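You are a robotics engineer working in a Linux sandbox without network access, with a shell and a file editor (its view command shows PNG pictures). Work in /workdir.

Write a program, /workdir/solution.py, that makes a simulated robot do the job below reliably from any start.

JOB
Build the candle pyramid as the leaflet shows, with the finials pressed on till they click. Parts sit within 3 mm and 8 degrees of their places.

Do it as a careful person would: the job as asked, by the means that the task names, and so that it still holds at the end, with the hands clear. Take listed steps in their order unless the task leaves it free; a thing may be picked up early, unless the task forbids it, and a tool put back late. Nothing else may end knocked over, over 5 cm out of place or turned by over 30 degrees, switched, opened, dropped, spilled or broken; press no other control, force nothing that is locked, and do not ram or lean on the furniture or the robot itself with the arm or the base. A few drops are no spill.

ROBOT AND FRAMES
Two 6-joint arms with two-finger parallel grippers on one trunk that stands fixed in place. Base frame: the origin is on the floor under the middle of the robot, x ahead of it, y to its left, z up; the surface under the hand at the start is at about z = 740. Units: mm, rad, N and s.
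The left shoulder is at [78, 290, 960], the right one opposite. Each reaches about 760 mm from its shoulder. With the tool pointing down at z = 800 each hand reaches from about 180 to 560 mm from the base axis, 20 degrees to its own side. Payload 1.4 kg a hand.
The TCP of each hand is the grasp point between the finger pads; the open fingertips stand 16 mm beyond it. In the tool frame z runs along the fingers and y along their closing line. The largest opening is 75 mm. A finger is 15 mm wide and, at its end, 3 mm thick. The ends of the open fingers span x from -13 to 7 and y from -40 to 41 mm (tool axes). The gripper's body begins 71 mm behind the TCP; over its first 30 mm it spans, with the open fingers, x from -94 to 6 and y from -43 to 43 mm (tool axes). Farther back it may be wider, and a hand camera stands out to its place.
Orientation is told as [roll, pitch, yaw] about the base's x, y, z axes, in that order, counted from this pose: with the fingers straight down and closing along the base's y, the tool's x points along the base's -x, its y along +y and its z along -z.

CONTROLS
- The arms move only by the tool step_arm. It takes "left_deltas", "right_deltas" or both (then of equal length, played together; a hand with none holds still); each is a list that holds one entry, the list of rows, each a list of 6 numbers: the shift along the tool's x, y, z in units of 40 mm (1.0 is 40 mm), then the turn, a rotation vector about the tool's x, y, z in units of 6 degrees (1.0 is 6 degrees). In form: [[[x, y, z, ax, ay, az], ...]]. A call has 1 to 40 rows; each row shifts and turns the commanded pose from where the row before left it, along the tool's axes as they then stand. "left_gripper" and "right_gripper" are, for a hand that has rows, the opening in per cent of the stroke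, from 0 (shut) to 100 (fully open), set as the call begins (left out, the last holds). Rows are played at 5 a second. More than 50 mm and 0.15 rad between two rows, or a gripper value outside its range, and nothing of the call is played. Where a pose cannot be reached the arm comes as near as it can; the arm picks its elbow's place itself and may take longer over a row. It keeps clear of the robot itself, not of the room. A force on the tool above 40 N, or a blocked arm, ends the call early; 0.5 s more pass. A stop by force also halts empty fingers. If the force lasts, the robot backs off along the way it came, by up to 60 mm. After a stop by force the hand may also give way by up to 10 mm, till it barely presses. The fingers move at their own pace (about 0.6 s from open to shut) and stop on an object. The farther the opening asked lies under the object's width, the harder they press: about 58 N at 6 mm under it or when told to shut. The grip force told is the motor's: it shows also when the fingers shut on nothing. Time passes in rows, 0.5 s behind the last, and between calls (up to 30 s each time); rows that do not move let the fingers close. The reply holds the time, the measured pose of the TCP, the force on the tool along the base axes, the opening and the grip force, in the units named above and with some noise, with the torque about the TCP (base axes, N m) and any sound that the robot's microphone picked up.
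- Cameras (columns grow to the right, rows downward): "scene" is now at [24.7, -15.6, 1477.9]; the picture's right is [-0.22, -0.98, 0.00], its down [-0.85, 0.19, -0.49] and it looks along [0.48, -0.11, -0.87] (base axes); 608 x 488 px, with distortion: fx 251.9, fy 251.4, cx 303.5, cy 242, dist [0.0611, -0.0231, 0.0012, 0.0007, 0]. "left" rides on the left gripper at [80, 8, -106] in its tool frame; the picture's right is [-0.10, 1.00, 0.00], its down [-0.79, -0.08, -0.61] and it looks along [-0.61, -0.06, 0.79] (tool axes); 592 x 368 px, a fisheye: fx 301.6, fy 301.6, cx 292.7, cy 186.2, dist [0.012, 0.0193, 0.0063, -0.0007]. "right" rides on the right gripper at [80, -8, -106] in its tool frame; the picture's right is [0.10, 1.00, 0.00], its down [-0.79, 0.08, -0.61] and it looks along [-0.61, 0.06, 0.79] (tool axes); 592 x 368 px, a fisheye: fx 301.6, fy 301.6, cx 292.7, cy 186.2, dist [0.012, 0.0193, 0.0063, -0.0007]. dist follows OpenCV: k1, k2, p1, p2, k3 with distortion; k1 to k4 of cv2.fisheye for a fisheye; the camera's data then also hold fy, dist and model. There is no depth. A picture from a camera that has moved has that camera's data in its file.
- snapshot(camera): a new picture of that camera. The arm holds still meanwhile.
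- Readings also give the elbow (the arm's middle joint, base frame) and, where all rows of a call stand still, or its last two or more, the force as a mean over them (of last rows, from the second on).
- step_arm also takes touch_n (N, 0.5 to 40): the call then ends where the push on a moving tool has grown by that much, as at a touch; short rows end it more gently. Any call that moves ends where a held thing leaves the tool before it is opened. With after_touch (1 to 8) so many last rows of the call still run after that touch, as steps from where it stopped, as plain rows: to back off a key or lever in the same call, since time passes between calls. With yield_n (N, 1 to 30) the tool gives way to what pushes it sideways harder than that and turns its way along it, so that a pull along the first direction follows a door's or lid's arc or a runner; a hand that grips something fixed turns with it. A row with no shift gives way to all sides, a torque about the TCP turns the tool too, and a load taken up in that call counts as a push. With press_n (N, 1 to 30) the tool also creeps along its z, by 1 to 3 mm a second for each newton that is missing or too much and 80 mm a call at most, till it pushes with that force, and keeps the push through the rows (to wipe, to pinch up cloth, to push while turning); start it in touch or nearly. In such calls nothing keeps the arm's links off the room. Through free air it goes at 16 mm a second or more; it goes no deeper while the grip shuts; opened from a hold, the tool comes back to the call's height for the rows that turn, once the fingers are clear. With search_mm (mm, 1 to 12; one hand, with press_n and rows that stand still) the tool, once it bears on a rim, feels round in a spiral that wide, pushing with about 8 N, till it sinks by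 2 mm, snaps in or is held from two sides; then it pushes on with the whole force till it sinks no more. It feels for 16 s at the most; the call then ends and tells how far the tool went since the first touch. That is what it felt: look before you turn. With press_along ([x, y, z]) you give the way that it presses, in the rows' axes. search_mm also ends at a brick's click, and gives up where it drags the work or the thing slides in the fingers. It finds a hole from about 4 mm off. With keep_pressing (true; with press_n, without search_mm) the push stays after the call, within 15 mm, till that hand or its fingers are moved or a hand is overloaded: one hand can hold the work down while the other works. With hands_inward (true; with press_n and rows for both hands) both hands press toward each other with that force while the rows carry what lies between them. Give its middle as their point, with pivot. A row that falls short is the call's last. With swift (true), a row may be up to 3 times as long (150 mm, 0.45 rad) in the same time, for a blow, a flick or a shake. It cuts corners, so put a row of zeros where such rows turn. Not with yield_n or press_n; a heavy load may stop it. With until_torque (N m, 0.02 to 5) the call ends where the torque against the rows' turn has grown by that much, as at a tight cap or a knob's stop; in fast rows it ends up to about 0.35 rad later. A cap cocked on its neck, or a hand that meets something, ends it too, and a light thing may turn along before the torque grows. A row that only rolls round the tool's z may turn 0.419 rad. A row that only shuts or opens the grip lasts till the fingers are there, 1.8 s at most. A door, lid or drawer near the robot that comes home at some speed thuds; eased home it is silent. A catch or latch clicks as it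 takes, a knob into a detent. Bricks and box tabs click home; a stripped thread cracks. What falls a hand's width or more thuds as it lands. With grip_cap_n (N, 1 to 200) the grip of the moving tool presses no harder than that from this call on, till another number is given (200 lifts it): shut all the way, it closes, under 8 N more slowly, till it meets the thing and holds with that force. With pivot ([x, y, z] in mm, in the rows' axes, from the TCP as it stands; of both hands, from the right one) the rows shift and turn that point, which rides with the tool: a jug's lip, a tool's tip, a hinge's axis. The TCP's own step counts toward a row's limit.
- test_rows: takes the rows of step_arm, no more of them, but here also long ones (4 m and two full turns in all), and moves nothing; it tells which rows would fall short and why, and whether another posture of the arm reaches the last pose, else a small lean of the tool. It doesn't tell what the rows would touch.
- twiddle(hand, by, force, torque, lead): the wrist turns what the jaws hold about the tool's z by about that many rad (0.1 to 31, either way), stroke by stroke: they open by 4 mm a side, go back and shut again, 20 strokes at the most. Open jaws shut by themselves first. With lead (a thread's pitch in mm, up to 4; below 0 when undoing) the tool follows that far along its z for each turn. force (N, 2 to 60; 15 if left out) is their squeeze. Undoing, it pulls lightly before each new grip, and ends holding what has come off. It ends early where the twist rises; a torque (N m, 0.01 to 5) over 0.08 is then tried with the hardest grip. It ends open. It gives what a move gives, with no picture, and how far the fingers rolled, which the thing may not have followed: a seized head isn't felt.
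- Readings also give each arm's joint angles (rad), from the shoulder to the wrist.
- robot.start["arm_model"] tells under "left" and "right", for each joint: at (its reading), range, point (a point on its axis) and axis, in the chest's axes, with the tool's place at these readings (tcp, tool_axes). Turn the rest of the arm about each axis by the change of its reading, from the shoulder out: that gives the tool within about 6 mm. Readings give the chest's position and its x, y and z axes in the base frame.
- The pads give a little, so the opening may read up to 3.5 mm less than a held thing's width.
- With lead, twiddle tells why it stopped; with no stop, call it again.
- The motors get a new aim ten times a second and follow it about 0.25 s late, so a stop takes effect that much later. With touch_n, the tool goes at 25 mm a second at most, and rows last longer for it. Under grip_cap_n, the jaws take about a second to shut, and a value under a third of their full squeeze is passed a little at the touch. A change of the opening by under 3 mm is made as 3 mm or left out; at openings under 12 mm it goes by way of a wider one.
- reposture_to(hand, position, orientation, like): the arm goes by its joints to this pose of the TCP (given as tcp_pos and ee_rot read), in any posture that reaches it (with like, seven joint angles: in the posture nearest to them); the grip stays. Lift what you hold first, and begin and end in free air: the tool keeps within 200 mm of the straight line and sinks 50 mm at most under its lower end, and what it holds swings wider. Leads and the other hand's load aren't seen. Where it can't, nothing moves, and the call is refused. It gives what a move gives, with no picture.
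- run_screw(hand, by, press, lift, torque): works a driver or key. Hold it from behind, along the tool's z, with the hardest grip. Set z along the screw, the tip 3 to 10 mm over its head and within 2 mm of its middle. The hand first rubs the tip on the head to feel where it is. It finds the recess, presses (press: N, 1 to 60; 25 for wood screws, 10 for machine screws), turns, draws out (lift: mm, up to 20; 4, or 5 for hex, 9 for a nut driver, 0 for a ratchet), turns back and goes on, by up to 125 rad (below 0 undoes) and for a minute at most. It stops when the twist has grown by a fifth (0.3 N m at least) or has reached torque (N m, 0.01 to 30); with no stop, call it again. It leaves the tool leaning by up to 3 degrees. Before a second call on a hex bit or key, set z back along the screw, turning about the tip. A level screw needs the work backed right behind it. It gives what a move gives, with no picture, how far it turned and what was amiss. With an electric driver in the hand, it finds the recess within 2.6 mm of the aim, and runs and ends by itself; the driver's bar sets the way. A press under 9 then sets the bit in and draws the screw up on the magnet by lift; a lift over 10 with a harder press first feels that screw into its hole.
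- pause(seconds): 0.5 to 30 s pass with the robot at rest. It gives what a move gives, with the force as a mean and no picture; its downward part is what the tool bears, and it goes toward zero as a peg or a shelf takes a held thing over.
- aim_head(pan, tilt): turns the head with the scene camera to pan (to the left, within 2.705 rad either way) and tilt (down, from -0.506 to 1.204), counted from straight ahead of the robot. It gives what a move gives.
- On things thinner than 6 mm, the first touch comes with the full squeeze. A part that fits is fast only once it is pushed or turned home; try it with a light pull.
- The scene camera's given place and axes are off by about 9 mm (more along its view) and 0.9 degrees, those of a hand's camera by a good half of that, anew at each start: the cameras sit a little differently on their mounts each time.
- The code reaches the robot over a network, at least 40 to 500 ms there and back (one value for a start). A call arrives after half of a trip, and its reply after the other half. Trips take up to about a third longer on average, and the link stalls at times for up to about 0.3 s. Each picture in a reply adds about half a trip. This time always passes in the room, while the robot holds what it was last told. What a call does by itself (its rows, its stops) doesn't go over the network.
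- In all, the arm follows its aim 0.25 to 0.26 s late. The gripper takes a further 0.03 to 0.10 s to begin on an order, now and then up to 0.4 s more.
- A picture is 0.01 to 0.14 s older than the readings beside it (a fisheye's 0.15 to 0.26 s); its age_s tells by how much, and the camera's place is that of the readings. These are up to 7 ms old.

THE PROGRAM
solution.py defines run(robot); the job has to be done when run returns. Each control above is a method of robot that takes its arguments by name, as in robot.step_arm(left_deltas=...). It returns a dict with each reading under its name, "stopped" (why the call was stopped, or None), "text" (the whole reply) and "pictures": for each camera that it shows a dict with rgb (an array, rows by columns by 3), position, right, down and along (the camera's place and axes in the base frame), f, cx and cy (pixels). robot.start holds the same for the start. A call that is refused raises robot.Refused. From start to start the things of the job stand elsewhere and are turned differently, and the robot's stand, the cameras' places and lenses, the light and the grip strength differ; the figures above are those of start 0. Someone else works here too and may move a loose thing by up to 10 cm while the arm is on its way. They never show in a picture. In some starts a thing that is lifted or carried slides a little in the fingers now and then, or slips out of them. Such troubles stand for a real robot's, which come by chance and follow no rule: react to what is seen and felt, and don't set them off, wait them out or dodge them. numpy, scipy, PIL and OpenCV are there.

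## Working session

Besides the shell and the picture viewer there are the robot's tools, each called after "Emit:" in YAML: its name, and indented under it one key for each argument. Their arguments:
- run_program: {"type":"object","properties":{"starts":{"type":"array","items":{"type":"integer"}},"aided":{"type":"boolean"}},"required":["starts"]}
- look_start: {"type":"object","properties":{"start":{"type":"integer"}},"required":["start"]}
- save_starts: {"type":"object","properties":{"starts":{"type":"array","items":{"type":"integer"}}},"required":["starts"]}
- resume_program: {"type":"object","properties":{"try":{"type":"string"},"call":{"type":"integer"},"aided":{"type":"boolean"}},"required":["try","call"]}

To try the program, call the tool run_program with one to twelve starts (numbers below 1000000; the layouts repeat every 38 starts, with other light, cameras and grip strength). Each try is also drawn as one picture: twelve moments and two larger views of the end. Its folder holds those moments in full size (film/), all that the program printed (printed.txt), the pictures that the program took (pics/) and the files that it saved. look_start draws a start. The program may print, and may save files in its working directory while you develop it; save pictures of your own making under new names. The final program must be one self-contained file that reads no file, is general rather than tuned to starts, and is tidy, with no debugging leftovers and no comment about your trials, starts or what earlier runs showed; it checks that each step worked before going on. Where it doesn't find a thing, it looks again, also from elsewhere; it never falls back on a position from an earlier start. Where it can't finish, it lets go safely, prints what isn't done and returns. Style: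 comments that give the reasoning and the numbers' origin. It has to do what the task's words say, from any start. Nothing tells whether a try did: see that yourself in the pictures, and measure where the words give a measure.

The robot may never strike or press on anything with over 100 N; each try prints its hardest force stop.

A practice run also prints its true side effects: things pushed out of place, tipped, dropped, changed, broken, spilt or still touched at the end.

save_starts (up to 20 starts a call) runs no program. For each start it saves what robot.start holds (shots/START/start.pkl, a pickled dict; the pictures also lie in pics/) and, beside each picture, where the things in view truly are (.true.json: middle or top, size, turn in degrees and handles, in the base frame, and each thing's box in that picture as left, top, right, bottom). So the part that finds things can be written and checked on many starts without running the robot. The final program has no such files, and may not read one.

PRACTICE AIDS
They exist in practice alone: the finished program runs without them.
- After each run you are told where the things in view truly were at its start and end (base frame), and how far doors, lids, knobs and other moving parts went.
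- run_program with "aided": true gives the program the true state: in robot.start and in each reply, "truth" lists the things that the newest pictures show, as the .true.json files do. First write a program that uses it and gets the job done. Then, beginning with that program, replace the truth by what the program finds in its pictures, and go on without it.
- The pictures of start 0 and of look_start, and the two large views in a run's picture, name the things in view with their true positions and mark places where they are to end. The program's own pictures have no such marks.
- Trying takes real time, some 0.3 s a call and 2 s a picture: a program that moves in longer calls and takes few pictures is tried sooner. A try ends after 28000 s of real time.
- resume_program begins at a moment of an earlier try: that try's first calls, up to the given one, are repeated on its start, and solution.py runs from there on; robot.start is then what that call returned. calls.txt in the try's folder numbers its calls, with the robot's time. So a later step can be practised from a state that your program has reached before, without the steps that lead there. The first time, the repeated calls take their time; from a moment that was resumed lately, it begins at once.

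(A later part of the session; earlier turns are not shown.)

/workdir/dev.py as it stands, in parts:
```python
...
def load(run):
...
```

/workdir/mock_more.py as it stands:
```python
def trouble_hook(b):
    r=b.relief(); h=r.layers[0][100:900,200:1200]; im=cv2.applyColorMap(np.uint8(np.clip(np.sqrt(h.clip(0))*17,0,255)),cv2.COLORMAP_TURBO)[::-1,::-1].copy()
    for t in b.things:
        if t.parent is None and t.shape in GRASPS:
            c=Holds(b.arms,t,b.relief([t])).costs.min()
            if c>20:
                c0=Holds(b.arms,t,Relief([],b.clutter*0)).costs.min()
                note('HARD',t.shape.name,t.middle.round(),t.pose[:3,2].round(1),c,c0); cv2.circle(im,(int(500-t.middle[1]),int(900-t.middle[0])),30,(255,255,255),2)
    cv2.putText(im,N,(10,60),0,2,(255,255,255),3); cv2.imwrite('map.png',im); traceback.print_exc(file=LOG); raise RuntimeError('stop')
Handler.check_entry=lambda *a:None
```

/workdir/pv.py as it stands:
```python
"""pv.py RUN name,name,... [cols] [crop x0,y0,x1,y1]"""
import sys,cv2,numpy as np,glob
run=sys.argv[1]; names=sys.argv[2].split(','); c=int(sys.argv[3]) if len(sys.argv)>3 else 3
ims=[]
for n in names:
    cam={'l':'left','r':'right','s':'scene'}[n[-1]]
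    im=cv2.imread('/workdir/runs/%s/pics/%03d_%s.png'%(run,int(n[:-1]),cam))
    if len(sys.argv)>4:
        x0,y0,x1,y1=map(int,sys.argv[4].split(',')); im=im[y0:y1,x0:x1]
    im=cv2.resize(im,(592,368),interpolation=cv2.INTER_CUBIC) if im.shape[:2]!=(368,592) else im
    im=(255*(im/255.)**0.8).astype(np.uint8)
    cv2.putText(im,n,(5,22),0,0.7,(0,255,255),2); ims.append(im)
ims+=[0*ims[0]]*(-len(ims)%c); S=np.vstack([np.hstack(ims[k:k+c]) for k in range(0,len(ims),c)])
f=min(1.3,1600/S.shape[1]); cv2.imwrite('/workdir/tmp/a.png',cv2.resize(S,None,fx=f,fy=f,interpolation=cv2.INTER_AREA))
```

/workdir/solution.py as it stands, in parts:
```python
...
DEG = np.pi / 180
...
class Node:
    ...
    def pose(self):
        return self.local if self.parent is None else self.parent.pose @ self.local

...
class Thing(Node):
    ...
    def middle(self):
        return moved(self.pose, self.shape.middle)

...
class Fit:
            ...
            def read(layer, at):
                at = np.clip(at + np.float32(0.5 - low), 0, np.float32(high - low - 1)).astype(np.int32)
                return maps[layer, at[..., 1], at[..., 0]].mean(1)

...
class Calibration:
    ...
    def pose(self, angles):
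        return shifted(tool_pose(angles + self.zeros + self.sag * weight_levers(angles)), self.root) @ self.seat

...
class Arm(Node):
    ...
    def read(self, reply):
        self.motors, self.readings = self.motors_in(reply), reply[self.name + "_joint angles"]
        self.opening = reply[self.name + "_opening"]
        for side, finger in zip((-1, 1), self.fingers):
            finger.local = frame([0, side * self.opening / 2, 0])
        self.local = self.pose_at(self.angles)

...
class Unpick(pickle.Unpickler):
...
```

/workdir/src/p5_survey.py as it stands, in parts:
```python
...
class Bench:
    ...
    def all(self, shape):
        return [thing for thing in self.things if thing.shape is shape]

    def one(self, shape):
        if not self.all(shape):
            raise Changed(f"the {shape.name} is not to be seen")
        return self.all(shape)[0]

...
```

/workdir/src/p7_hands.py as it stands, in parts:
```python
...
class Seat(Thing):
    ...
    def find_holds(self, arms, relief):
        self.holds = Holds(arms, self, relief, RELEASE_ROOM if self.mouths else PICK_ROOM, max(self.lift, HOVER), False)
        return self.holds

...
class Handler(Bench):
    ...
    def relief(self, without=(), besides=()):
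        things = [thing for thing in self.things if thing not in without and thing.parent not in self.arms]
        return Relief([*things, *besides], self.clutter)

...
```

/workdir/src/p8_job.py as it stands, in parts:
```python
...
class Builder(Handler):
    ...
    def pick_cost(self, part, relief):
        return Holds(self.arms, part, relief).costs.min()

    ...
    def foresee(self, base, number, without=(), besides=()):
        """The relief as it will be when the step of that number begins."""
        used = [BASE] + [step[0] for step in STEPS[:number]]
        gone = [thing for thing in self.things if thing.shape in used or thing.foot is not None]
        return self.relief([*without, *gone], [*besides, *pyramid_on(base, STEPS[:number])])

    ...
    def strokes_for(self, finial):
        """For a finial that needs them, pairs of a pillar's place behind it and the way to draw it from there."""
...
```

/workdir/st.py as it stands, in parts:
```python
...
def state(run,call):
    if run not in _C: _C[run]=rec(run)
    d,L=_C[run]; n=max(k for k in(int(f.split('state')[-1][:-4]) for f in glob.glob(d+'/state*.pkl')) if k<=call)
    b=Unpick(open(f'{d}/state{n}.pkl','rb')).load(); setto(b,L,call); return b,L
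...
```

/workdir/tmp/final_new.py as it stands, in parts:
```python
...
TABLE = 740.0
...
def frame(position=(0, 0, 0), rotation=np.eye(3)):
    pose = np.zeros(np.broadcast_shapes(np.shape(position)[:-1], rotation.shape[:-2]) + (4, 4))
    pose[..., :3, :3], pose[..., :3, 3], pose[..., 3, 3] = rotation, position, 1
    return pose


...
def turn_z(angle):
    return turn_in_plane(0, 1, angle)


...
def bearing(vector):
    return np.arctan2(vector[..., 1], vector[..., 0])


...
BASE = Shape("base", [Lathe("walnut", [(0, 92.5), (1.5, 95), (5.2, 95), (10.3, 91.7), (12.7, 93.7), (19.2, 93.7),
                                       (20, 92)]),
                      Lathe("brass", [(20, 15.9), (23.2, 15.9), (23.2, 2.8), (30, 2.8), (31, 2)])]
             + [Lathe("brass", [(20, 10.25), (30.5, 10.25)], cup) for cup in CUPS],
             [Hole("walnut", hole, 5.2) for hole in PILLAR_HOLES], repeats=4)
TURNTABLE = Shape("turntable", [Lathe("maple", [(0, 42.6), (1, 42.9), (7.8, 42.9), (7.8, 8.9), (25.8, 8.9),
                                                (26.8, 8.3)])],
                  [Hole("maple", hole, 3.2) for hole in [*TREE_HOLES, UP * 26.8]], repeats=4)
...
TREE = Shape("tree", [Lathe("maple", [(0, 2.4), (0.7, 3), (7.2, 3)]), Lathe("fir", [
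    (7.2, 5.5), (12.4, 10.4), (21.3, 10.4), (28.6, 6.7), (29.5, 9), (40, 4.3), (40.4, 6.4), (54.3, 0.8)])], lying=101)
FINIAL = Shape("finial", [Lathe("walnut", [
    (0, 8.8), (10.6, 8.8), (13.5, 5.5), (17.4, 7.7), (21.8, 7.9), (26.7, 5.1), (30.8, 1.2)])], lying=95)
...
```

Emit:
run_program:
  starts: [2037,2025]
  aided: true

```text
start 2037: the program ran to its end; ended at 363 s after 115 calls; force stops 0; side effects: none; picture: runs/056_start2037/film.png
truly, at the start (base frame, mm): pyramid base middle [595.0, 60.0, 755.0], turned -90.0 degrees; maple turntable middle [485.0, -185.0, 753.0], turned -90.0 degrees; cherry crown middle [655.0, -136.0, 752.0], turned -100.0 degrees; fan shaft middle [408.0, -84.0, 825.0], turned -90.0 degrees; vane wheel middle [627.0, 272.0, 763.0], turned -91.0 degrees; maple pillar middle [477.0, 358.0, 822.0], turned -103.0 degrees; turned tree middle [353.0, 107.0, 767.0], turned 113.0 degrees; red candle middle [425.0, 370.0, 780.0], turned -103.0 degrees; maple pillar middle [467.0, 311.0, 822.0], turned -103.0 degrees; turned tree middle [358.0, 21.0, 767.0], turned 40.0 degrees; red candle middle [414.0, 323.0, 780.0], turned -103.0 degrees; maple pillar middle [456.0, 264.0, 822.0], turned -103.0 degrees; turned tree middle [505.0, -109.0, 767.0], turned -123.0 degrees; red candle middle [404.0, 276.0, 780.0], turned -103.0 degrees; maple pillar middle [446.0, 218.0, 822.0], turned -103.0 degrees; turned tree middle [599.0, -245.0, 767.0], turned 167.0 degrees
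truly, at the end (base frame, mm): pyramid base middle [595.0, 60.0, 755.0], turned -90.0 degrees; maple turntable middle [485.0, -185.0, 753.0], turned -90.0 degrees; cherry crown middle [655.0, -136.0, 752.0], turned -100.0 degrees; fan shaft middle [408.0, -84.0, 825.0], turned -90.0 degrees; vane wheel middle [627.0, 272.0, 763.0], turned -91.0 degrees; maple pillar middle [477.0, 358.0, 822.0], turned -103.0 degrees; turned tree middle [353.0, 107.0, 767.0], turned 113.0 degrees; red candle middle [425.0, 370.0, 780.0], turned -103.0 degrees; maple pillar middle [467.0, 311.0, 822.0], turned -103.0 degrees; turned tree middle [358.0, 21.0, 767.0], turned 40.0 degrees; red candle middle [414.0, 323.0, 780.0], turned -103.0 degrees; maple pillar middle [456.0, 264.0, 822.0], turned -103.0 degrees; turned tree middle [505.0, -109.0, 767.0], turned -123.0 degrees; red candle middle [404.0, 276.0, 780.0], turned -103.0 degrees; maple pillar middle [446.0, 218.0, 822.0], turned -103.0 degrees; turned tree middle [599.0, -245.0, 767.0], turned 167.0 degrees

start 2025: the program ran to its end; ended at 99 s after 45 calls; force stops 0; side effects: none; picture: runs/056_start2025/film.png
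truly, at the start (base frame, mm): pyramid base middle [595.0, 10.0, 755.0], turned -90.0 degrees; maple turntable middle [495.0, -251.0, 753.0], turned -82.0 degrees; cherry crown middle [692.0, -204.0, 752.0], turned -88.0 degrees; fan shaft middle [408.0, -134.0, 825.0], turned -90.0 degrees; vane wheel middle [655.0, 226.0, 763.0], turned -97.0 degrees; maple pillar middle [443.0, 303.0, 822.0], turned -83.0 degrees; turned tree middle [366.0, -66.0, 767.0], turned 0.0 degrees; red candle middle [390.0, 297.0, 780.0], turned -83.0 degrees; maple pillar middle [449.0, 255.0, 822.0], turned -83.0 degrees; turned tree middle [723.0, 39.0, 767.0], turned 32.0 degrees; red candle middle [395.0, 249.0, 780.0], turned -83.0 degrees; maple pillar middle [454.0, 207.0, 822.0], turned -83.0 degrees; turned tree middle [359.0, -303.0, 767.0], turned 161.0 degrees; red candle middle [401.0, 201.0, 780.0], turned -83.0 degrees; maple pillar middle [460.0, 160.0, 822.0], turned -83.0 degrees; turned tree middle [609.0, -309.0, 767.0], turned 32.0 degrees
truly, at the end (base frame, mm): pyramid base middle [595.0, 10.0, 755.0], turned -90.0 degrees; maple turntable middle [495.0, -251.0, 753.0], turned -82.0 degrees; cherry crown middle [692.0, -204.0, 752.0], turned -88.0 degrees; fan shaft middle [408.0, -134.0, 825.0], turned -90.0 degrees; vane wheel middle [655.0, 226.0, 763.0], turned -97.0 degrees; maple pillar middle [443.0, 303.0, 822.0], turned -83.0 degrees; turned tree middle [366.0, -66.0, 767.0], turned 0.0 degrees; red candle middle [390.0, 297.0, 780.0], turned -83.0 degrees; maple pillar middle [449.0, 255.0, 822.0], turned -83.0 degrees; turned tree middle [723.0, 39.0, 767.0], turned 32.0 degrees; red candle middle [395.0, 249.0, 780.0], turned -83.0 degrees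; maple pillar middle [454.0, 207.0, 822.0], turned -83.0 degrees; turned tree middle [359.0, -303.0, 767.0], turned 161.0 degrees; red candle middle [401.0, 201.0, 780.0], turned -83.0 degrees; maple pillar middle [460.0, 160.0, 822.0], turned -83.0 degrees; turned tree middle [609.0, -309.0, 767.0], turned 32.0 degrees
```

```bash
cd /workdir; cut -c1-220 runs/056_start2037/log.txt | grep -v pin | head -50; echo; cut -c1-220 runs/056_start2025/log.txt | grep -v pin; cat d2.py; sed -n '/^class Evidence/,$p' src/p3_vision.py
```

```text
   6   find base 0.68/0.76@[585, 62, 755] 0.19/0.41@[260, -176, 756]
   6   find crown 0.74/0.88@[640, -131, 752] 0.16/0.37@[412, 256, 752]
   6   find vane wheel 0.90/0.71@[614, 271, 763] 0.25/0.30@[392, 512, 763]
   6   find turntable 0.79/0.88@[472, -179, 753] 0.25/0.52@[632, -348, 753]
   6   find long rack 0.95/0.83@[399, 13, 752] 0.46/0.49@[671, 575, 753]
   6   find wide rack 0.64/0.60@[706, 501, 753] 0.62/0.59@[426, 294, 752]
  45   find leaflet 0.72/0.00@[838, 82, 877] 0.72/0.00@[838, 82, 877]
  45   find candle 0.07/0.00@[696, 511, 777] 0.05/0.00@[696, 463, 777] 0.04/0.00@[697, 415, 777] 0.04/0.00@[750, 511, 777] 0.03/0.00@[749, 559, 777]
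  45   find candle 0.03/0.00@[696, 503, 776] 0.03/0.00@[696, 518, 776] 0.02/0.00@[688, 511, 776] 0.01/0.00@[703, 511, 776] 0.01/0.00@[696, 470, 776]
  45   find pillar 0.09/0.00@[749, 559, 823] 0.08/0.00@[696, 511, 823] 0.06/0.00@[695, 559, 823] 0.06/0.00@[696, 463, 822] 0.06/0.00@[750, 511, 823]
  45   find pillar 0.06/0.00@[734, 559, 821] 0.03/0.00@[734, 511, 821] 0.03/0.00@[680, 511, 821] 0.03/0.00@[749, 575, 821] 0.03/0.00@[749, 544, 821]
  45   find fan shaft 0.65/0.00@[405, -87, 825] 0.09/0.00@[405, 102, 825]
  45   find pillar 0.10/0.00@[632, 98, 817] 0.09/0.00@[632, 16, 817] 0.09/0.00@[550, 99, 818] 0.08/0.00@[550, 17, 818]
  45   find pillar 0.12/0.00@[648, 98, 815] 0.09/0.00@[632, 83, 815] 0.08/0.00@[648, 16, 815] 0.08/0.00@[632, 114, 815] 0.07/0.00@[617, 98, 815]
  45   find candle 0.08/0.00@[591, -23, 793] 0.07/0.00@[511, 58, 794] 0.06/0.00@[592, 137, 793] 0.03/0.00@[671, 57, 792]
  45   find candle 0.06/0.00@[504, 58, 793] 0.03/0.00@[591, -30, 792] 0.03/0.00@[584, 137, 792] 0.03/0.00@[584, -23, 792] 0.03/0.00@[511, 50, 793]
  45   find tree 0.76/0.67@[355, 19, 767] 0.72/0.68@[350, 105, 767] 0.73/0.62@[502, -111, 767] 0.65/0.59@[596, -248, 767]
  45   find finial 0.85/0.80@[532, -63, 748] 0.82/0.81@[473, 40, 748] 0.87/0.75@[415, -157, 748] 0.87/0.74@[364, -151, 748] 0.50/0.39@[522, 559, 748]
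  45   find candle 0.68/0.37@[424, 369, 773] 0.63/0.36@[402, 276, 773] 0.60/0.35@[412, 322, 773] 0.53/0.39@[390, 225, 773] 0.17/0.15@[700, -112, 747]
  45   find pillar 0.56/0.40@[615, 255, 748] 0.44/0.42@[612, 264, 735] 0.42/0.40@[634, 250, 755] 0.34/0.42@[334, 499, 735] 0.29/0.41@[624, 220, 749]
  45   find pillar 0.67/0.39@[441, 216, 831] 0.55/0.40@[760, 460, 766] 0.42/0.37@[754, 508, 770] 0.30/0.37@[656, 252, 771] 0.30/0.36@[419, 437, 756]
  45   find pillar 0.75/0.39@[445, 215, 819] 0.45/0.41@[613, 255, 753] 0.36/0.41@[647, 272, 752] 0.31/0.41@[588, 252, 758] 0.32/0.38@[331, 495, 741]
  45   find pillar 0.44/0.35@[440, 223, 840] 0.37/0.40@[399, 381, 784] 0.37/0.37@[403, 420, 757] 0.40/0.32@[853, -548, 762] 0.35/0.32@[452, 252, 780]
  45   find pillar 0.39/0.32@[461, 305, 888] 0.39/0.28@[453, 265, 887] 0.30/0.26@[466, 354, 888] 0.28/0.25@[518, -472, 894] 0.27/0.24@[436, 220, 888]
  78   fallen
  78   find pillar 0.12/0.00@[752, 561, 823] 0.11/0.00@[752, 513, 823] 0.09/0.00@[752, 465, 822] 0.09/0.00@[698, 561, 823] 0.08/0.00@[698, 513, 823]
  78   find pillar 0.08/0.00@[736, 561, 821] 0.08/0.00@[752, 577, 821] 0.06/0.00@[698, 528, 821] 0.06/0.00@[752, 545, 821] 0.06/0.00@[736, 513, 821]
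  78   find pillar 0.12/0.00@[632, 98, 817] 0.12/0.00@[632, 16, 817] 0.08/0.00@[550, 98, 818] 0.06/0.00@[550, 16, 818]
  78   find pillar 0.13/0.00@[632, 83, 815] 0.13/0.00@[648, 98, 815] 0.12/0.00@[648, 16, 815] 0.09/0.00@[632, 1, 815] 0.09/0.00@[550, 114, 816]
  78   find pillar 0.38/0.44@[625, 237, 755] 0.36/0.41@[330, 502, 743] 0.32/0.41@[328, 336, 749] 0.29/0.42@[606, 270, 752] 0.29/0.41@[328, 212, 749]
  78   find pillar 0.67/0.38@[439, 214, 831] 0.57/0.44@[762, 461, 765] 0.48/0.45@[757, 510, 766] 0.37/0.39@[635, 267, 765] 0.33/0.36@[403, 389, 778]
  78   find pillar 0.50/0.40@[649, 267, 746] 0.29/0.43@[587, 243, 755] 0.30/0.39@[616, 220, 758] 0.29/0.39@[616, 236, 758] 0.23/0.40@[652, 208, 758]
  78   find pillar 0.51/0.34@[467, 350, 840] 0.37/0.36@[399, 381, 783] 0.36/0.34@[421, 221, 840] 0.36/0.32@[756, 448, 780]
  78   find pillar 0.47/0.23@[790, -451, 889] 0.35/0.32@[542, -523, 873] 0.29/0.34@[512, -512, 888] 0.26/0.29@[445, -524, 888]
 115   fallen
 115   find pillar 0.13/0.00@[753, 561, 823] 0.08/0.00@[699, 561, 823] 0.07/0.00@[753, 513, 823] 0.07/0.00@[753, 465, 822]
 115   find pillar 0.10/0.00@[753, 577, 821] 0.07/0.00@[768, 561, 821] 0.07/0.00@[737, 561, 821] 0.07/0.00@[753, 546, 821]
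 115   find pillar 0.10/0.00@[632, 16, 817] 0.10/0.00@[633, 98, 817] 0.09/0.00@[551, 99, 818] 0.07/0.00@[550, 17, 818]
 115   find pillar 0.10/0.00@[648, 98, 815] 0.09/0.00@[648, 16, 815] 0.07/0.00@[633, 114, 815] 0.07/0.00@[551, 114, 816]
 115   find pillar 0.47/0.40@[622, 255, 751] 0.40/0.40@[626, 243, 758] 0.33/0.42@[338, 517, 728] 0.30/0.42@[675, 268, 748]
 115   find pillar 0.70/0.39@[441, 217, 831] 0.53/0.43@[764, 461, 764] 0.42/0.46@[757, 520, 769] 0.37/0.38@[395, 383, 765]
 115   find pillar 0.73/0.39@[445, 215, 819] 0.31/0.39@[326, 514, 755] 0.30/0.39@[588, 252, 758] 0.30/0.38@[668, 252, 758]
 115   find pillar 0.48/0.36@[441, 221, 840] 0.38/0.32@[757, 493, 771] 0.29/0.38@[391, 391, 787] 0.32/0.35@[315, 507, 782]
 115   find pillar 0.34/0.30@[469, 325, 875] 0.36/0.26@[463, 290, 884] 0.28/0.26@[282, 543, 868] 0.22/0.31@[512, -512, 888]
 115 CHECKPOINT survey t=363 cpu=133 mem=245
Traceback (most recent call last):
  File "solution.py", line 2858, in run
    try: b.build(); note('DONE')
         ~~~~~~~^^
  File "solution.py", line 2302, in build

   6   find base 0.71/0.76@[589, 10, 756] 0.24/0.38@[504, 440, 756]
   6   find crown 0.78/0.87@[684, -202, 752] 0.16/0.38@[424, 184, 752]
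   6   find vane wheel 0.91/0.76@[655, 226, 763] 0.25/0.31@[396, 448, 763]
   6   find turntable 0.89/0.88@[488, -248, 753] 0.47/0.48@[855, -138, 753]
   6   find long rack 0.94/0.81@[407, -38, 752] 0.50/0.51@[761, 466, 753]
   6   find wide rack 0.85/0.63@[428, 232, 752] 0.44/0.57@[474, 193, 753]
  45   find leaflet 0.71/0.00@[846, -7, 877] 0.71/0.00@[846, -7, 877]
  45   find candle 0.95/0.00@[383, 299, 777] 0.92/0.00@[401, 155, 777] 0.89/0.00@[389, 250, 777] 0.89/0.00@[395, 203, 777] 0.15/0.00@[443, 257, 777]
  45   find pillar 0.78/0.00@[449, 209, 822] 0.78/0.00@[443, 257, 823] 0.77/0.00@[455, 161, 823] 0.76/0.00@[437, 304, 823] 0.25/0.00@[383, 298, 822]
  45   find fan shaft 0.61/0.00@[403, -135, 825] 0.10/0.00@[402, 54, 825]
  45   find tree 0.70/0.67@[360, -67, 767] 0.74/0.58@[354, -306, 767] 0.63/0.62@[716, 40, 767] 0.61/0.58@[605, -309, 767]
  45   find finial 0.85/0.78@[739, -69, 748] 0.82/0.78@[535, -132, 748] 0.87/0.73@[398, -237, 748] 0.82/0.73@[467, -161, 748] 0.54/0.44@[472, 390, 748]
  45 CHECKPOINT survey t=94 cpu=25 mem=245
Traceback (most recent call last):
  File "solution.py", line 2858, in run
    try: b.build(); note('DONE')
         ~~~~~~~^^
  File "solution.py", line 2302, in build
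    checkpoint(self, "survey")  #DEV
    ~~~~~~~~~~^^^^^^^^^^^^^^^^
  File "solution.py", line 2839, in checkpoint
    if os.path.exists('/workdir/tmp/stop_at') and label==open('/workdir/tmp/stop_at').read().strip(): raise RuntimeError('stop at')
                                                                                                      ^^^^^^^^^^^^^^^^^^^^^^^^^^^^^
RuntimeError: stop at
import os; os.environ['OMP_NUM_THREADS']='1'; os.environ['OPENBLAS_NUM_THREADS']='1'
[os.remove(f) for f in ('/workdir/tmp/a.png',) if os.path.exists(f) and not os.environ.get('KEEP')]
import glob,pickle,time,json,sys
import dev as D
from dev import sheet
note=seen=sounds=lambda *a:None
for f in sorted(glob.glob('/workdir/src/p[1-8]*.py')): exec(compile(open(f).read(),f,'exec'))
def overlay(view,fits,zoom=3,size=None,pad=12):
    px=np.vstack([f.pixels for f in fits]+[np.zeros((0,2))])
    if not len(px): px=np.array([[0,0],view.size])
    lo=np.maximum(px.min(0)-pad,0).astype(int); hi=np.minimum(px.max(0)+pad,view.size).astype(int)
    if size: zoom=size/(hi-lo).max()
    im=(np.clip((view.rgb[lo[1]:hi[1],lo[0]:hi[0]]/255.)**.75*1.15,0,1)*255).astype(np.uint8)
    im=cv2.resize(im,None,fx=zoom,fy=zoom,interpolation=cv2.INTER_CUBIC)
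    for f in fits:
        W=getattr(f,'weights',None)
        if W is None or len(W)!=len(f.pixels): W=np.zeros(len(f.pixels))
        for p,w in zip(f.pixels,W):
            cv2.circle(im,tuple(int(v) for v in((p-lo+.5)*zoom-.5)*16),20,(0,255,255) if w>.4 else (255,0,255),-1,cv2.LINE_AA,4)
    if view.fisheye: im=im[::-1,::-1].copy()
    cv2.putText(im,' '.join('%.2f'%f.quality for f in fits),(2,12),0,.45,(255,255,0))
    return im
KIND={'base':BASE,'turntable':TURNTABLE,'crown':CROWN,'wheel':WHEEL,'pillar':PILLAR,'candle':CANDLE,'tree':TREE,'shaft':SHAFT}
def things_of(truth): return [Thing(KIND[t['name'].split()[-1]],frame(t['centre'][:2]+t['foot_top_z'][:1],turn_z(t['yaw']*DEG)),[1,1,.5,.005,.005,.05]) for t in truth if t['tilt']<5 and t['name'].split()[-1] in KIND]
def views_of(run,calf):
    log,cs=D.load(run); cal=pickle.load(open(f'/workdir/tmp/cal_start{calf}.pkl','rb')); out=[]
    for c in cs:
        if c.h=='scene': continue
        D.set_true(c,cal); arm=Node(frame(*D.true_tool(c.h,c.q,cal[c.h])),[3,3,3,.01,.01,.01])
        v=View(log[c.i][2]['pictures'][c.h],inverse(arm.pose)@frame(c.p,c.R),[0]*6,arm); v.truth=c.truth; v.h=c.h; v.open=c.r[c.h+'_opening']
        v.hand=[Thing(s,frame([0,k*v.open/2,0]),[0]*6,arm) for s,k in zip(FINGERS+[PALM],(-1,1,0))]; out.append(v)
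    return out
def rec(run):
    d=glob.glob(f'/workdir/runs/{run}')[0]; f=open(d+'/rec.pkl','rb'); L=[]
    try:
        while 1: L.append(pickle.load(f))
    except (EOFError,pickle.UnpicklingError): pass
    files=sorted(glob.glob(d+'/pics/*.png'),key=lambda f:int(f.split('/')[-1].split('_')[0])); by={c:iter([f for f in files if f.endswith(c+'.png')]) for c in('left','right','scene')}
    for n,k,r in L:
        for c,p in r['pictures'].items(): p['file']=next(by[c],None)
    return d,L
def with_rgb(d,r):
    r=dict(r); r['pictures']={c:dict(p,rgb=cv2.imread(p['file'])[...,::-1].copy()) for c,p in r['pictures'].items()}; return r
class Replay:
    class Refused(Exception): pass
    def __init__(s,run): s.d,s.L=rec(run); s.n=0; s.start=with_rgb(s.d,s.L[0][2]); s.truth=s.start.get('truth'); s.time=0
    def __getattr__(s,name):
        def call(**k):
            if name=='snapshot' and k['camera']=='scene' and s.n>10 and len(s.L)<70: return with_rgb(s.d,s.L[4][2])
            s.n+=1
            while s.L[s.n][0]!=name: s.n+=1
            r=s.L[s.n][2]
            if name=='step_arm' and s.n+1<len(s.L) and s.L[s.n+1][0]=='pause': r=s.L[s.n+1][2]
            return with_rgb(s.d,r)
        return call
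SHAPES={s.name:s for s in list(globals().values()) if isinstance(s,Shape)}
def load_survey(n):
    import mock
    d=pickle.load(open(f'/workdir/tmp/survey_{n}.pkl','rb')); b=globals().get('Builder',Bench)(mock.M(int(n)%38)); b.clutter=d['clutter']; b.bare=d['bare']
    b.things=[Thing(SHAPES[k],p,STANDING) for k,p in d['things']]
    for a,(c,m) in zip(b.arms,d['cal']): a.calibration=Calibration(a.side,c if len(c)==22 else np.r_[c[:10],0,0,0,c[16:]]); a.mount=m; a.drop_trim()
    return b
def relief_image(r,k=0):
    h=r.layers[k][100:950,200:1300]; return cv2.applyColorMap(np.uint8(np.clip(np.sqrt(h.clip(0))*17,0,255)),cv2.COLORMAP_TURBO)[::-1,::-1,::-1].copy()
class Evidence:
    """How well several pictures agree on a colour in the space over the bench, known things left out."""

    def __init__(self, views, known):
        self.views, self.layers, self.likenesses = views, {}, {}
        self.masks = [np.float32(view.clear_of(view.screens + known)) for view in views]

    def slices(self, colour, height):
        """For each picture, over the grid at that height: the likeness where it is seen, and whether it is."""
        if colour not in self.likenesses:
            self.likenesses[colour] = [cv2.merge([view.likeness(colour) * mask, mask])
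                                       for view, mask in zip(self.views, self.masks)]
        return np.array([cv2.remap(image, np.float32(view.project(GRID + UP * height)), None, cv2.INTER_LINEAR)
                         for view, image in zip(self.views, self.likenesses[colour])])

    def layer(self, colour, height):
        if (colour, height) not in self.layers:
            total = self.slices(colour, height).sum(0)
            self.layers[colour, height] = total[..., 0] / (total[..., 1] + 0.1 * len(self.views))
        return self.layers[colour, height]

    def likely_poses(self, shape, rests):
        """The places where the colours go best with the shape in one of its resting poses, best first."""
        poses, scores = [], []
        for rest in rests:
            period = 360 if tilt_of(rest) > 0.1 else 360 // shape.repeats if shape.repeats == 2 else 1
            rows = probes(shape, rest)
            layers = [np.float32(weight) * self.layer(COLOUR_NAMES[int(colour)], 10 * max(round(z / 10), 1) - 1)
                      for z, colour, weight in rows[:, 2:]]
            for rotation in turn_z(np.arange(0, period, 30 if shape.reach < 45 else 10) * DEG):
                cells = np.round(rows[:, :3] @ rotation.T / GRID_STEP).astype(int)[:, :2]
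                poses.append(frame(rotation=rotation) @ rest)
                scores.append(sum(np.roll(layer, -cell, (0, 1)) for layer, cell in zip(layers, cells)))
        best, which = np.max(scores, 0), np.argmax(scores, 0)
        peaks = np.argwhere((best == ndimage.maximum_filter(best, 7)) & (best > max(0.1, 0.3 * best.max())))
        peaks = sorted(map(tuple, peaks), key=lambda peak: -best[peak])
        return [(best[peak], shifted(poses[which[peak]], GRID[peak])) for peak in peaks]
```

```bash
cd /workdir && ls runs/055_start2025/pics | grep png | tr '\n' ' ' | sed 's/_left.png/l/g; s/_right.png/r/g; s/_scene.png/s/g' | tr ' ' '\n' | sort -n | tr '\n' ' '; cat > fm.py <<'E'
"""fm.py RUN k,k,k : film frames, cropped"""
import cv2,glob,numpy as np,sys
f=sorted(glob.glob('/workdir/runs/%s/film/*.png'%sys.argv[1])); ks=list(map(int,sys.argv[2].split(',')))
sel=[]
for k in ks:
    i=cv2.imread(f[k]); h,w=i.shape[:2]; i=cv2.resize(i[int(h*.2):int(h*.7),int(w*.28):int(w*.72)],(530,380),interpolation=cv2.INTER_CUBIC); cv2.putText(i,f[k].split('_')[-1],(5,22),0,.7,(0,255,255),2); sel.append(i)
sel+=[0*sel[0]]*(-len(sel)%3)
cv2.imwrite('/workdir/tmp/a.png',np.vstack([np.hstack(sel[k:k+3]) for k in range(0,len(sel),3)]))
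E
python fm.py 055_start2025 0,4,5,6,7,8,9,10,11
```

```text
000l 000r 000s 007s 010l 012l 015l 017l 020l 022l 025l 027l 030l 034r 036r 039r 041r 044r 046r 049r 051r 054r 056s 061r 068r 078r 087l 091l 099l 109r 111r 119r 132r 133l 141r 142l 145r 146l 152r 153l 161r 163r 167r 177r 178l 183r 184l 190r 191l 193r 194l 198r 199l 210l 214l 218l 230l 231r 239l 240r 242l 243r 245l 246r 250l 251r 258l 261l 269l 284l 285r 296l 297r 304l 305r 307l 308r 313l 314r 328l 332l 342l 355l 356r 363l 364r 368l 369r 372l 373r 378l 379r 388r 391r 396r 408r 409l 421r 422l 423r 424l 428r 429l 430r 431l 434r 435l 436r 437l 441r 442l 445r 446l 450r 451l 460l 464l 469l 480l 481r 491l 492r 494l 495r 498l 499r 503l 504r 511l 515l 520l 531l 532r 540l 541r 544l 545r 550l 551r 553l 554r 557l 558r 562l 563r 566l 567r 571l 572r 574l 575r 578l 579r 584l 585r 592l 595l 599l 611l 612r 617l 618r 620l 621r 624l 625r 640l 641r 658l 659r 661l 662r 665l 666r 670l 671r 679l 682l 686l 694l 695r 705l 706r 709l 710r 724l 725r 729l 730r 733l 734r 740l 741r 745l 746r 757r 762r 769r 778r 779l 785r 786l 789r 790l 796r 797l 802r 803l 811l 814l 818l 826l 827r 833l 834r 837l 838r 842l 843r 849l 850r 854l 855r 864l 867l 870l 879l 880r 889l 890r 892l 893r 896l 897r 903l 904r 908l 909r 917r 920r 924r 936r 937l 940r 941l 943r 944l 949r 950l 956r 961r 966r 974r 975l 982r 983l 989r 990l 993r 994l 996r 997l 1005r 1006l 1012r 1016r 1024r 1030r 1031l 1036r 1037l 1039r 1040l 1049r 1050l 1061r 1070r 1075r 1080r 1091r 1095r 1098r 1105r 1106l 1111r 1112l 1114r 1115l 1124r 1125l 1130s 1132l 1134l 1136l 1138l 1140l 1142l 1144l 1146l 1148l 1151r 1153r 1155r 1157r 1159r 1161r 1163s 1165l 1167l 1170l 1172l 1174l 1176l 1178l 1180l 1182l 1185r 1187r 1189r 1191r 1193r 1195r 1197r 1199r 1201s 1203l 1205l 1207l 1209l 1211l 1213l 1215l 1217l 1219l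 1222r 1224r 1226r 1228r 1231r 1233r 1235r 1237r 
```

View /workdir/tmp/a.png

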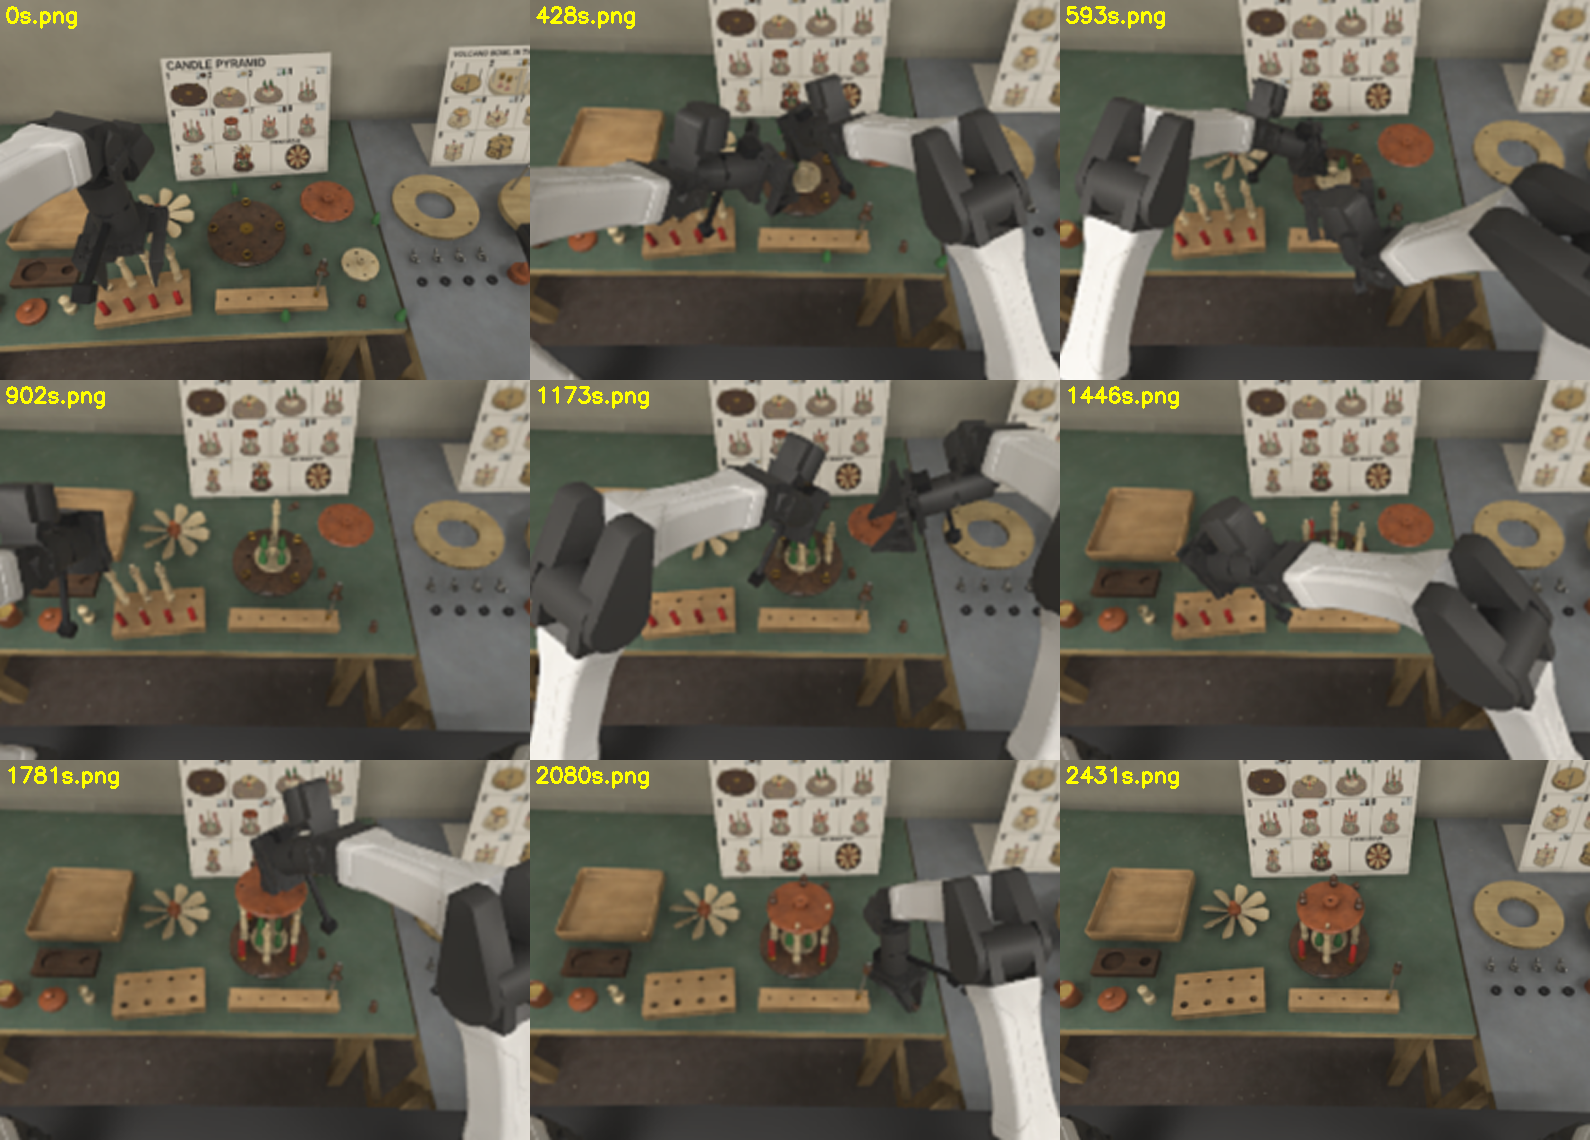

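```bash
cd /workdir && cat st.py | head -20; cat > tmp/mksurv.py <<'E'
"""mksurv.py RUN STATE N -> tmp/survey_N.pkl"""
import sys,os,pickle
os.chdir('/workdir/tmp'); exec(compile(open('/workdir/solution.py').read(),'solution.py','exec'))
b=Unpick(open(f'/workdir/runs/{sys.argv[1]}/state{sys.argv[2]}.pkl','rb')).load()
pickle.dump(dict(clutter=b.clutter,bare=b.bare,things=[(t.shape.name,t.pose) for t in b.things],cal=[(a.calibration.numbers,a.mount) for a in b.arms]),open(f'/workdir/tmp/survey_{sys.argv[3]}.pkl','wb'))
for t in b.things: print(t.shape.name,t.middle.round(),t.pose[:3,2].round(2))
for a in b.arms: print(a.calibration.zeros/DEG,a.calibration.root)
E
python tmp/mksurv.py 056_start2025 45 2025 && time timeout 500 python mock2.py 2025; grep -E "FETCH|TROUBLE|DONE|CLEAR|RAKE|base move|HARD" tmp/m2025/log.txt | cut -c1-170
```

```text
"""state(run, call): the last checkpoint before that call, with arms set to the readings at that call."""
import os; os.environ['OMP_NUM_THREADS']='1'; os.environ['OPENBLAS_NUM_THREADS']='1'
import sys,pickle,glob,json
os.makedirs('/workdir/tmp/w',exist_ok=True); os.chdir('/workdir/tmp/w')
exec(compile(open('/workdir/solution.py').read(),'/workdir/solution.py','exec'))
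src=open('/workdir/d2.py').read(); exec(src[src.index('def rec('):src.index('class Replay')]); exec(src[src.index('def overlay('):src.index('KIND=')])
_C={}
def state(run,call):
    if run not in _C: _C[run]=rec(run)
    d,L=_C[run]; n=max(k for k in(int(f.split('state')[-1][:-4]) for f in glob.glob(d+'/state*.pkl')) if k<=call)
    b=Unpick(open(f'{d}/state{n}.pkl','rb')).load(); setto(b,L,call); return b,L
def setto(b,L,call):
    for a in b.arms: a.trim=np.eye(4); a.read(next(r for _,_,r in L[call::-1] if a.name+'_joint angles' in r))
def truth(L,call,word):
    return [(t['centre'],t['tilt']) for t in next(r['truth'] for _,_,r in L[call::-1] if r.get('truth')) if word in t['name']]
def pics(run,calls,crop=None,w=750):
    d,L=_C.get(run) or rec(run); ims=[]
    for c in calls:
        c=next(i for i in range(c,len(L)) if L[i][0]=='snapshot'); cam=L[c][1]['camera']; im=cv2.imread(L[c][2]['pictures'][cam]['file'])
        im=(np.clip((im/255.)**.75*1.15,0,1)*255).astype(np.uint8); im=im if cam=='scene' else im[::-1,::-1]
base [589.  11. 756.] [ 0. -0.  1.]
crown [ 685. -203.  752.] [ 0. -0.  1.]
vane wheel [647. 228. 763.] [-0. -0.  1.]
turntable [ 490. -252.  753.] [ 0. -0.  1.]
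long rack [402. -40. 752.] [ 0. -0.  1.]
wide rack [418. 230. 752.] [-0. -0.  1.]
leaflet [846.  -7. 877.] [ 0.01 -0.    1.  ]
candle [383. 299. 777.] [-0.  0.  1.]
candle [401. 155. 777.] [-0.  0.  1.]
candle [389. 250. 777.] [-0.  0.  1.]
candle [395. 203. 777.] [ 0. -0.  1.]
pillar [449. 209. 822.] [0.01 0.01 1.  ]
pillar [443. 257. 823.] [0.01 0.   1.  ]
pillar [455. 161. 823.] [0.01 0.01 1.  ]
pillar [437. 304. 823.] [0. 0. 1.]
fan shaft [ 403. -135.  825.] [ 0. -0.  1.]
sleeve [ 403. -135.  778.] [-0. -0.  1.]
tree [360. -67. 767.] [ 0. -0.  1.]
tree [ 354. -306.  767.] [0.   0.01 1.  ]
tree [716.  40. 767.] [0. 0. 1.]
tree [ 605. -309.  767.] [-0.  0.  1.]
finial [739. -69. 748.] [-0.44  0.89 -0.09]
finial [ 535. -132.  748.] [ 1.    0.04 -0.09]
finial [ 398. -237.  748.] [ 0.95 -0.3  -0.09]
finial [ 467. -161.  748.] [-0.2  -0.98 -0.09]
[-0.02 -0.37 -0.22  2.15 -0.79 -1.73] [ 63.81 300.2  958.18]
[ 0.69 -0.84  0.37 -0.54  1.15 -1.86] [  56.67 -299.6   957.84]
A turntable has been seen in its place.
A tree has been seen in its place.
A tree has been seen in its place.
A tree has been seen in its place.
A tree has been seen in its place.
A pillar has been seen in its place.
A pillar has been seen in its place.
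A pillar has been seen in its place.
A pillar has been seen in its place.
A candle has been seen in its place.
A candle has been seen in its place.
A candle has been seen in its place.
A candle has been seen in its place.
A crown has been seen in its place.
A finial has clicked on.
A finial has clicked on.
A finial has clicked on.
Trouble: no part for this step can be got at.
   4   base move base [0. 0. 0.] -14.00 34.24 4.22
   4   base move base [-10.   -17.32   0.  ] 0.00 32.86 4.21
   4   base move base [ -0. -20.   0.] 0.00 27.53 4.21
   4   base move base [-34.64 -20.     0.  ] 0.00 26.19 4.20
   4   base move base [ -0. -40.   0.] 0.00 25.39 4.23
   4   base move base [-10.    17.32   0.  ] 28.00 18.05 4.25
   4   base move base [-17.32  10.     0.  ] -28.00 14.81 4.32
   4   base move base [-17.32  10.     0.  ] 28.00 14.74 4.26
   4   base move base [-20.   0.   0.] 28.00 14.26 4.26
   4   base move base [-34.64  20.     0.  ] 28.00 12.93 4.26
   4   base move base [-40.   0.   0.] 28.00 12.79 4.26
   4   base move base [-34.64 -20.     0.  ] -28.00 4.73 4.26
   4   base move base [-34.64 -20.     0.  ] -42.00 3.23 4.47
   4   base move base [-34.64 -20.     0.  ] 42.00 3.20 4.63
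  14 FETCH turntable for [554.38  -9.23 763.2 ] cost 2.04
  35 FETCH tree for [576.61  10.91 763.77] cost 2.24
  55 FETCH tree for [574.53 -31.46 763.65] cost 3.56
  79 FETCH tree for [534.24  12.99 763.95] cost 3.67
 103 FETCH tree for [532.16 -29.38 763.84] cost 12.97
 127 RAKE pick 19.04 16.87
 136 RAKE [739.42 -68.86 748.4 ] [-0.44  0.89 -0.09] way [-56.38 -20.52   0.  ] pillar [-0.32 -0.11  0.94] cost 16.63 inf
 172 FETCH pillar for [557.16  48.74 748.16] cost 1.86
 205 FETCH pillar for [551.48 -67.12 747.85] cost 2.14
 233 FETCH pillar for [496.39  -6.35 748.25] cost 1.83
 255 FETCH candle for [613.64  44.51 759.91] cost 3.25
 288 FETCH candle for [608.1  -68.49 759.61] cost 3.11
 318 FETCH candle for [500.64  50.05 760.4 ] cost 1.86
 347 FETCH candle for [495.1  -62.95 760.09] cost 2.49
 375 FETCH crown for [554.83  -9.54 870.  ] cost 2.60
 396 FETCH finial for [612.79 -12.41 878.75] cost 4.65
 420 FETCH finial for [557.71  48.36 879.16] cost 5.06
 443 FETCH finial for [552.02 -67.5  878.84] cost 16.71
 460 FETCH finial for [552.02 -67.5  878.84] cost 4.18
 478 FETCH finial for [496.93  -6.73 879.25] cost inf
 478 TROUBLE no part for this step can be got at
    try: b.build(); note('DONE')
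    note("TROUBLE", trouble); trouble_hook(self)  #DEV
real	3m5.596s
user	3m3.131s
sys	0m0.799s
```

```bash
cd /workdir && cat > tmp/q1.py <<'E'
exec(open('/workdir/st.py').read())
b,L=state('056_start2025',45)
base=b.one(BASE); f=b.all(FINIAL)[0]
for t in b.all(TREE)+b.all(TURNTABLE): b.things.remove(t)
for x,y in ((554,-9),(560,-9),(563,-7)):
    base.local=frame([x,y,TABLE],turn_z(-51*DEG))
    t0=time.time()
    later=b.foresee(base,6,b.all(FINIAL)); s=b.strokes_for(f); relief=b.relief([f])
    print(x,y,'now',b.pick_cost(f,relief),'later',b.pick_cost(f,later),len(s),time.time()-t0)
    for st,way in s: print('  ',round(bearing(way)/DEG),st.pose[:3,2],round(st.rest,1),st.find_holds(b.arms,relief).costs.min((1,2,3)))
E
python tmp/q1.py; python pv.py 055_start2025 056s,313l,314r,328l,355l,356r 3
```

```text
554 -9 now inf later inf 12 2.9835124015808105
   -160 [-0.08  0.04  1.  ] 14.2 [inf 4.4]
   -160 [-0.3   0.16  0.94] 15.2 [7.46 4.37]
   -160 [-0.5   0.27  0.82] 16.2 [ 3.05 14.19]
   -160 [-0.08 -0.03  1.  ] 14.2 [ inf 3.68]
   -160 [-0.32 -0.11  0.94] 15.2 [ inf 1.63]
   -160 [-0.54 -0.18  0.82] 16.2 [ inf 1.06]
   -140 [-0.08  0.04  1.  ] 21.6 [ inf 4.41]
   -140 [-0.3   0.16  0.94] 22.6 [4.6  4.29]
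   -140 [-0.5   0.27  0.82] 23.6 [ 1.97 14.56]
   -140 [-0.08 -0.03  1.  ] 21.6 [inf 3.4]
   -140 [-0.32 -0.11  0.94] 22.6 [12.39  1.58]
   -140 [-0.54 -0.18  0.82] 23.6 [ inf 1.04]
560 -9 now inf later inf 12 2.9834444522857666
   -160 [-0.08  0.04  1.  ] 16.1 [ inf 4.85]
   -160 [-0.3   0.16  0.94] 17.1 [7.46 4.37]
   -160 [-0.5   0.27  0.82] 18.1 [ 2.74 14.19]
   -160 [-0.08 -0.03  1.  ] 16.1 [ inf 3.68]
   -160 [-0.32 -0.11  0.94] 17.1 [ inf 1.63]
   -160 [-0.54 -0.18  0.82] 18.1 [ inf 1.06]
   -140 [-0.08  0.04  1.  ] 21.7 [ inf 4.41]
   -140 [-0.3   0.16  0.94] 22.7 [4.6  4.56]
   -140 [-0.5   0.27  0.82] 23.7 [ 1.81 14.56]
   -140 [-0.08 -0.03  1.  ] 21.7 [inf 3.4]
   -140 [-0.32 -0.11  0.94] 22.7 [19.32  1.58]
   -140 [-0.54 -0.18  0.82] 23.7 [ inf 1.04]
563 -7 now inf later inf 12 2.908884048461914
   -160 [-0.08  0.04  1.  ] 16.1 [ inf 4.32]
   -160 [-0.3   0.16  0.94] 17.1 [6.92 4.37]
   -160 [-0.5   0.27  0.82] 18.1 [ 2.72 14.19]
   -160 [-0.08 -0.03  1.  ] 16.1 [ inf 3.68]
   -160 [-0.32 -0.11  0.94] 17.1 [20.87  1.63]
   -160 [-0.54 -0.18  0.82] 18.1 [ inf 1.06]
   -140 [-0.08  0.04  1.  ] 21.7 [ inf 4.41]
   -140 [-0.3   0.16  0.94] 22.7 [4.6  4.46]
   -140 [-0.5   0.27  0.82] 23.7 [ 1.81 14.56]
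   -140 [-0.08 -0.03  1.  ] 21.7 [inf 3.4]
   -140 [-0.32 -0.11  0.94] 22.7 [13.37  1.58]
   -140 [-0.54 -0.18  0.82] 23.7 [ inf 1.04]
```

View /workdir/tmp/a.png

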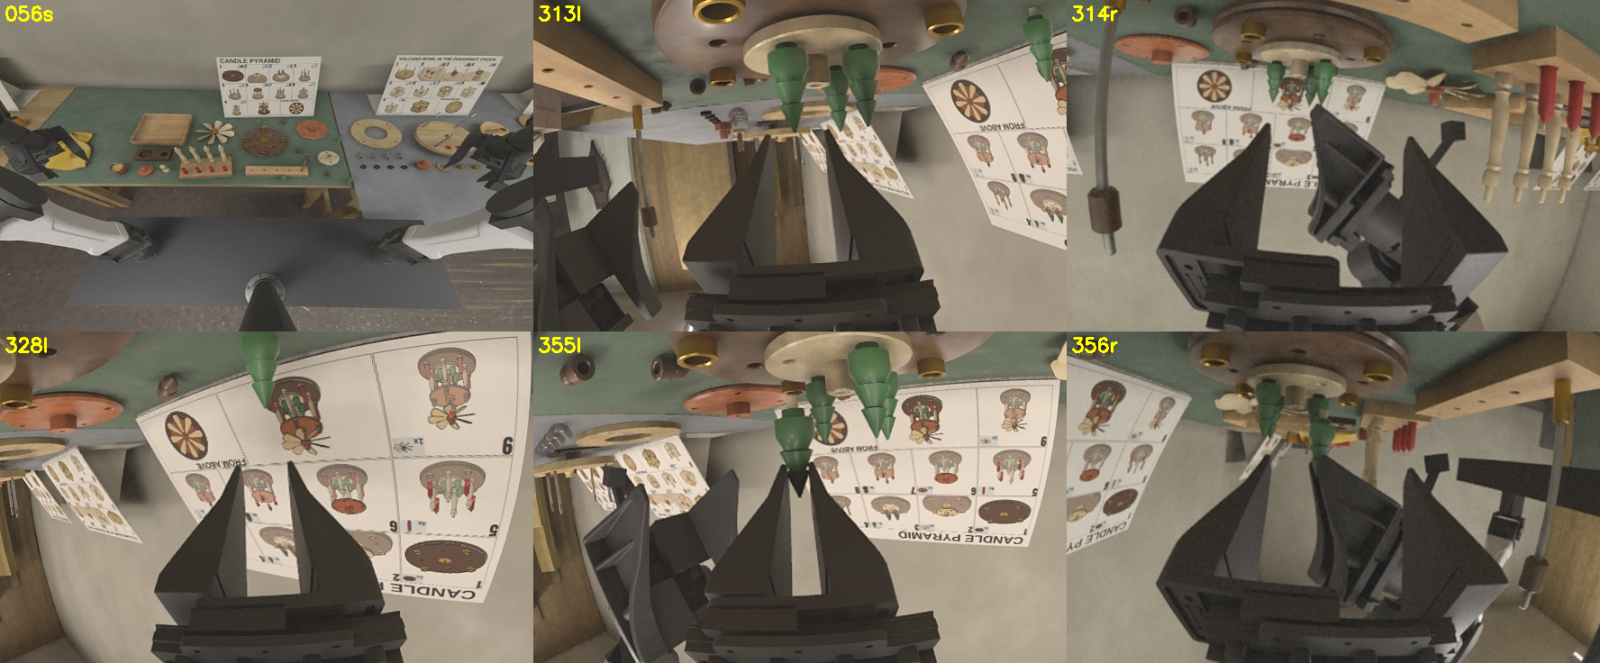

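```bash
cd /workdir && python pv.py 055_start2025 388r,396r,408r,409l,421r,422l 3; sed -n 335,385p runs/055_start2025/calls.txt | tr '\n' ';' | sed 's/ s step_arm//g; s/ s snapshot/P/g'
```

```text
335 730.0P;336 730.1P;337 732.4;338 734.0;339 735.9;340 735.9P;341 736.1P;342 740.0;343 746.4;344 754.3;345 760.5;346 767.8;347 769.4;348 771.0;349 771.1P;350 772.9;351 775.3;352 775.4P;353 777.1;354 778.7;355 780.3;356 782.9;357 783.0P;358 786.0;359 786.8 s reposture_to;360 790.3;361 792.1;362 793.9;363 795.5;364 798.1;365 799.8;366 800.8 s reposture_to;367 806.8;368 808.6;369 808.7P;370 808.9P;371 811.1;372 812.7;373 814.9;374 816.5;375 818.1;376 819.7;377 821.3;378 822.9;379 824.7;380 826.3;381 826.4P;382 826.6P;383 832.5P;384 832.6P;385 834.7;
```

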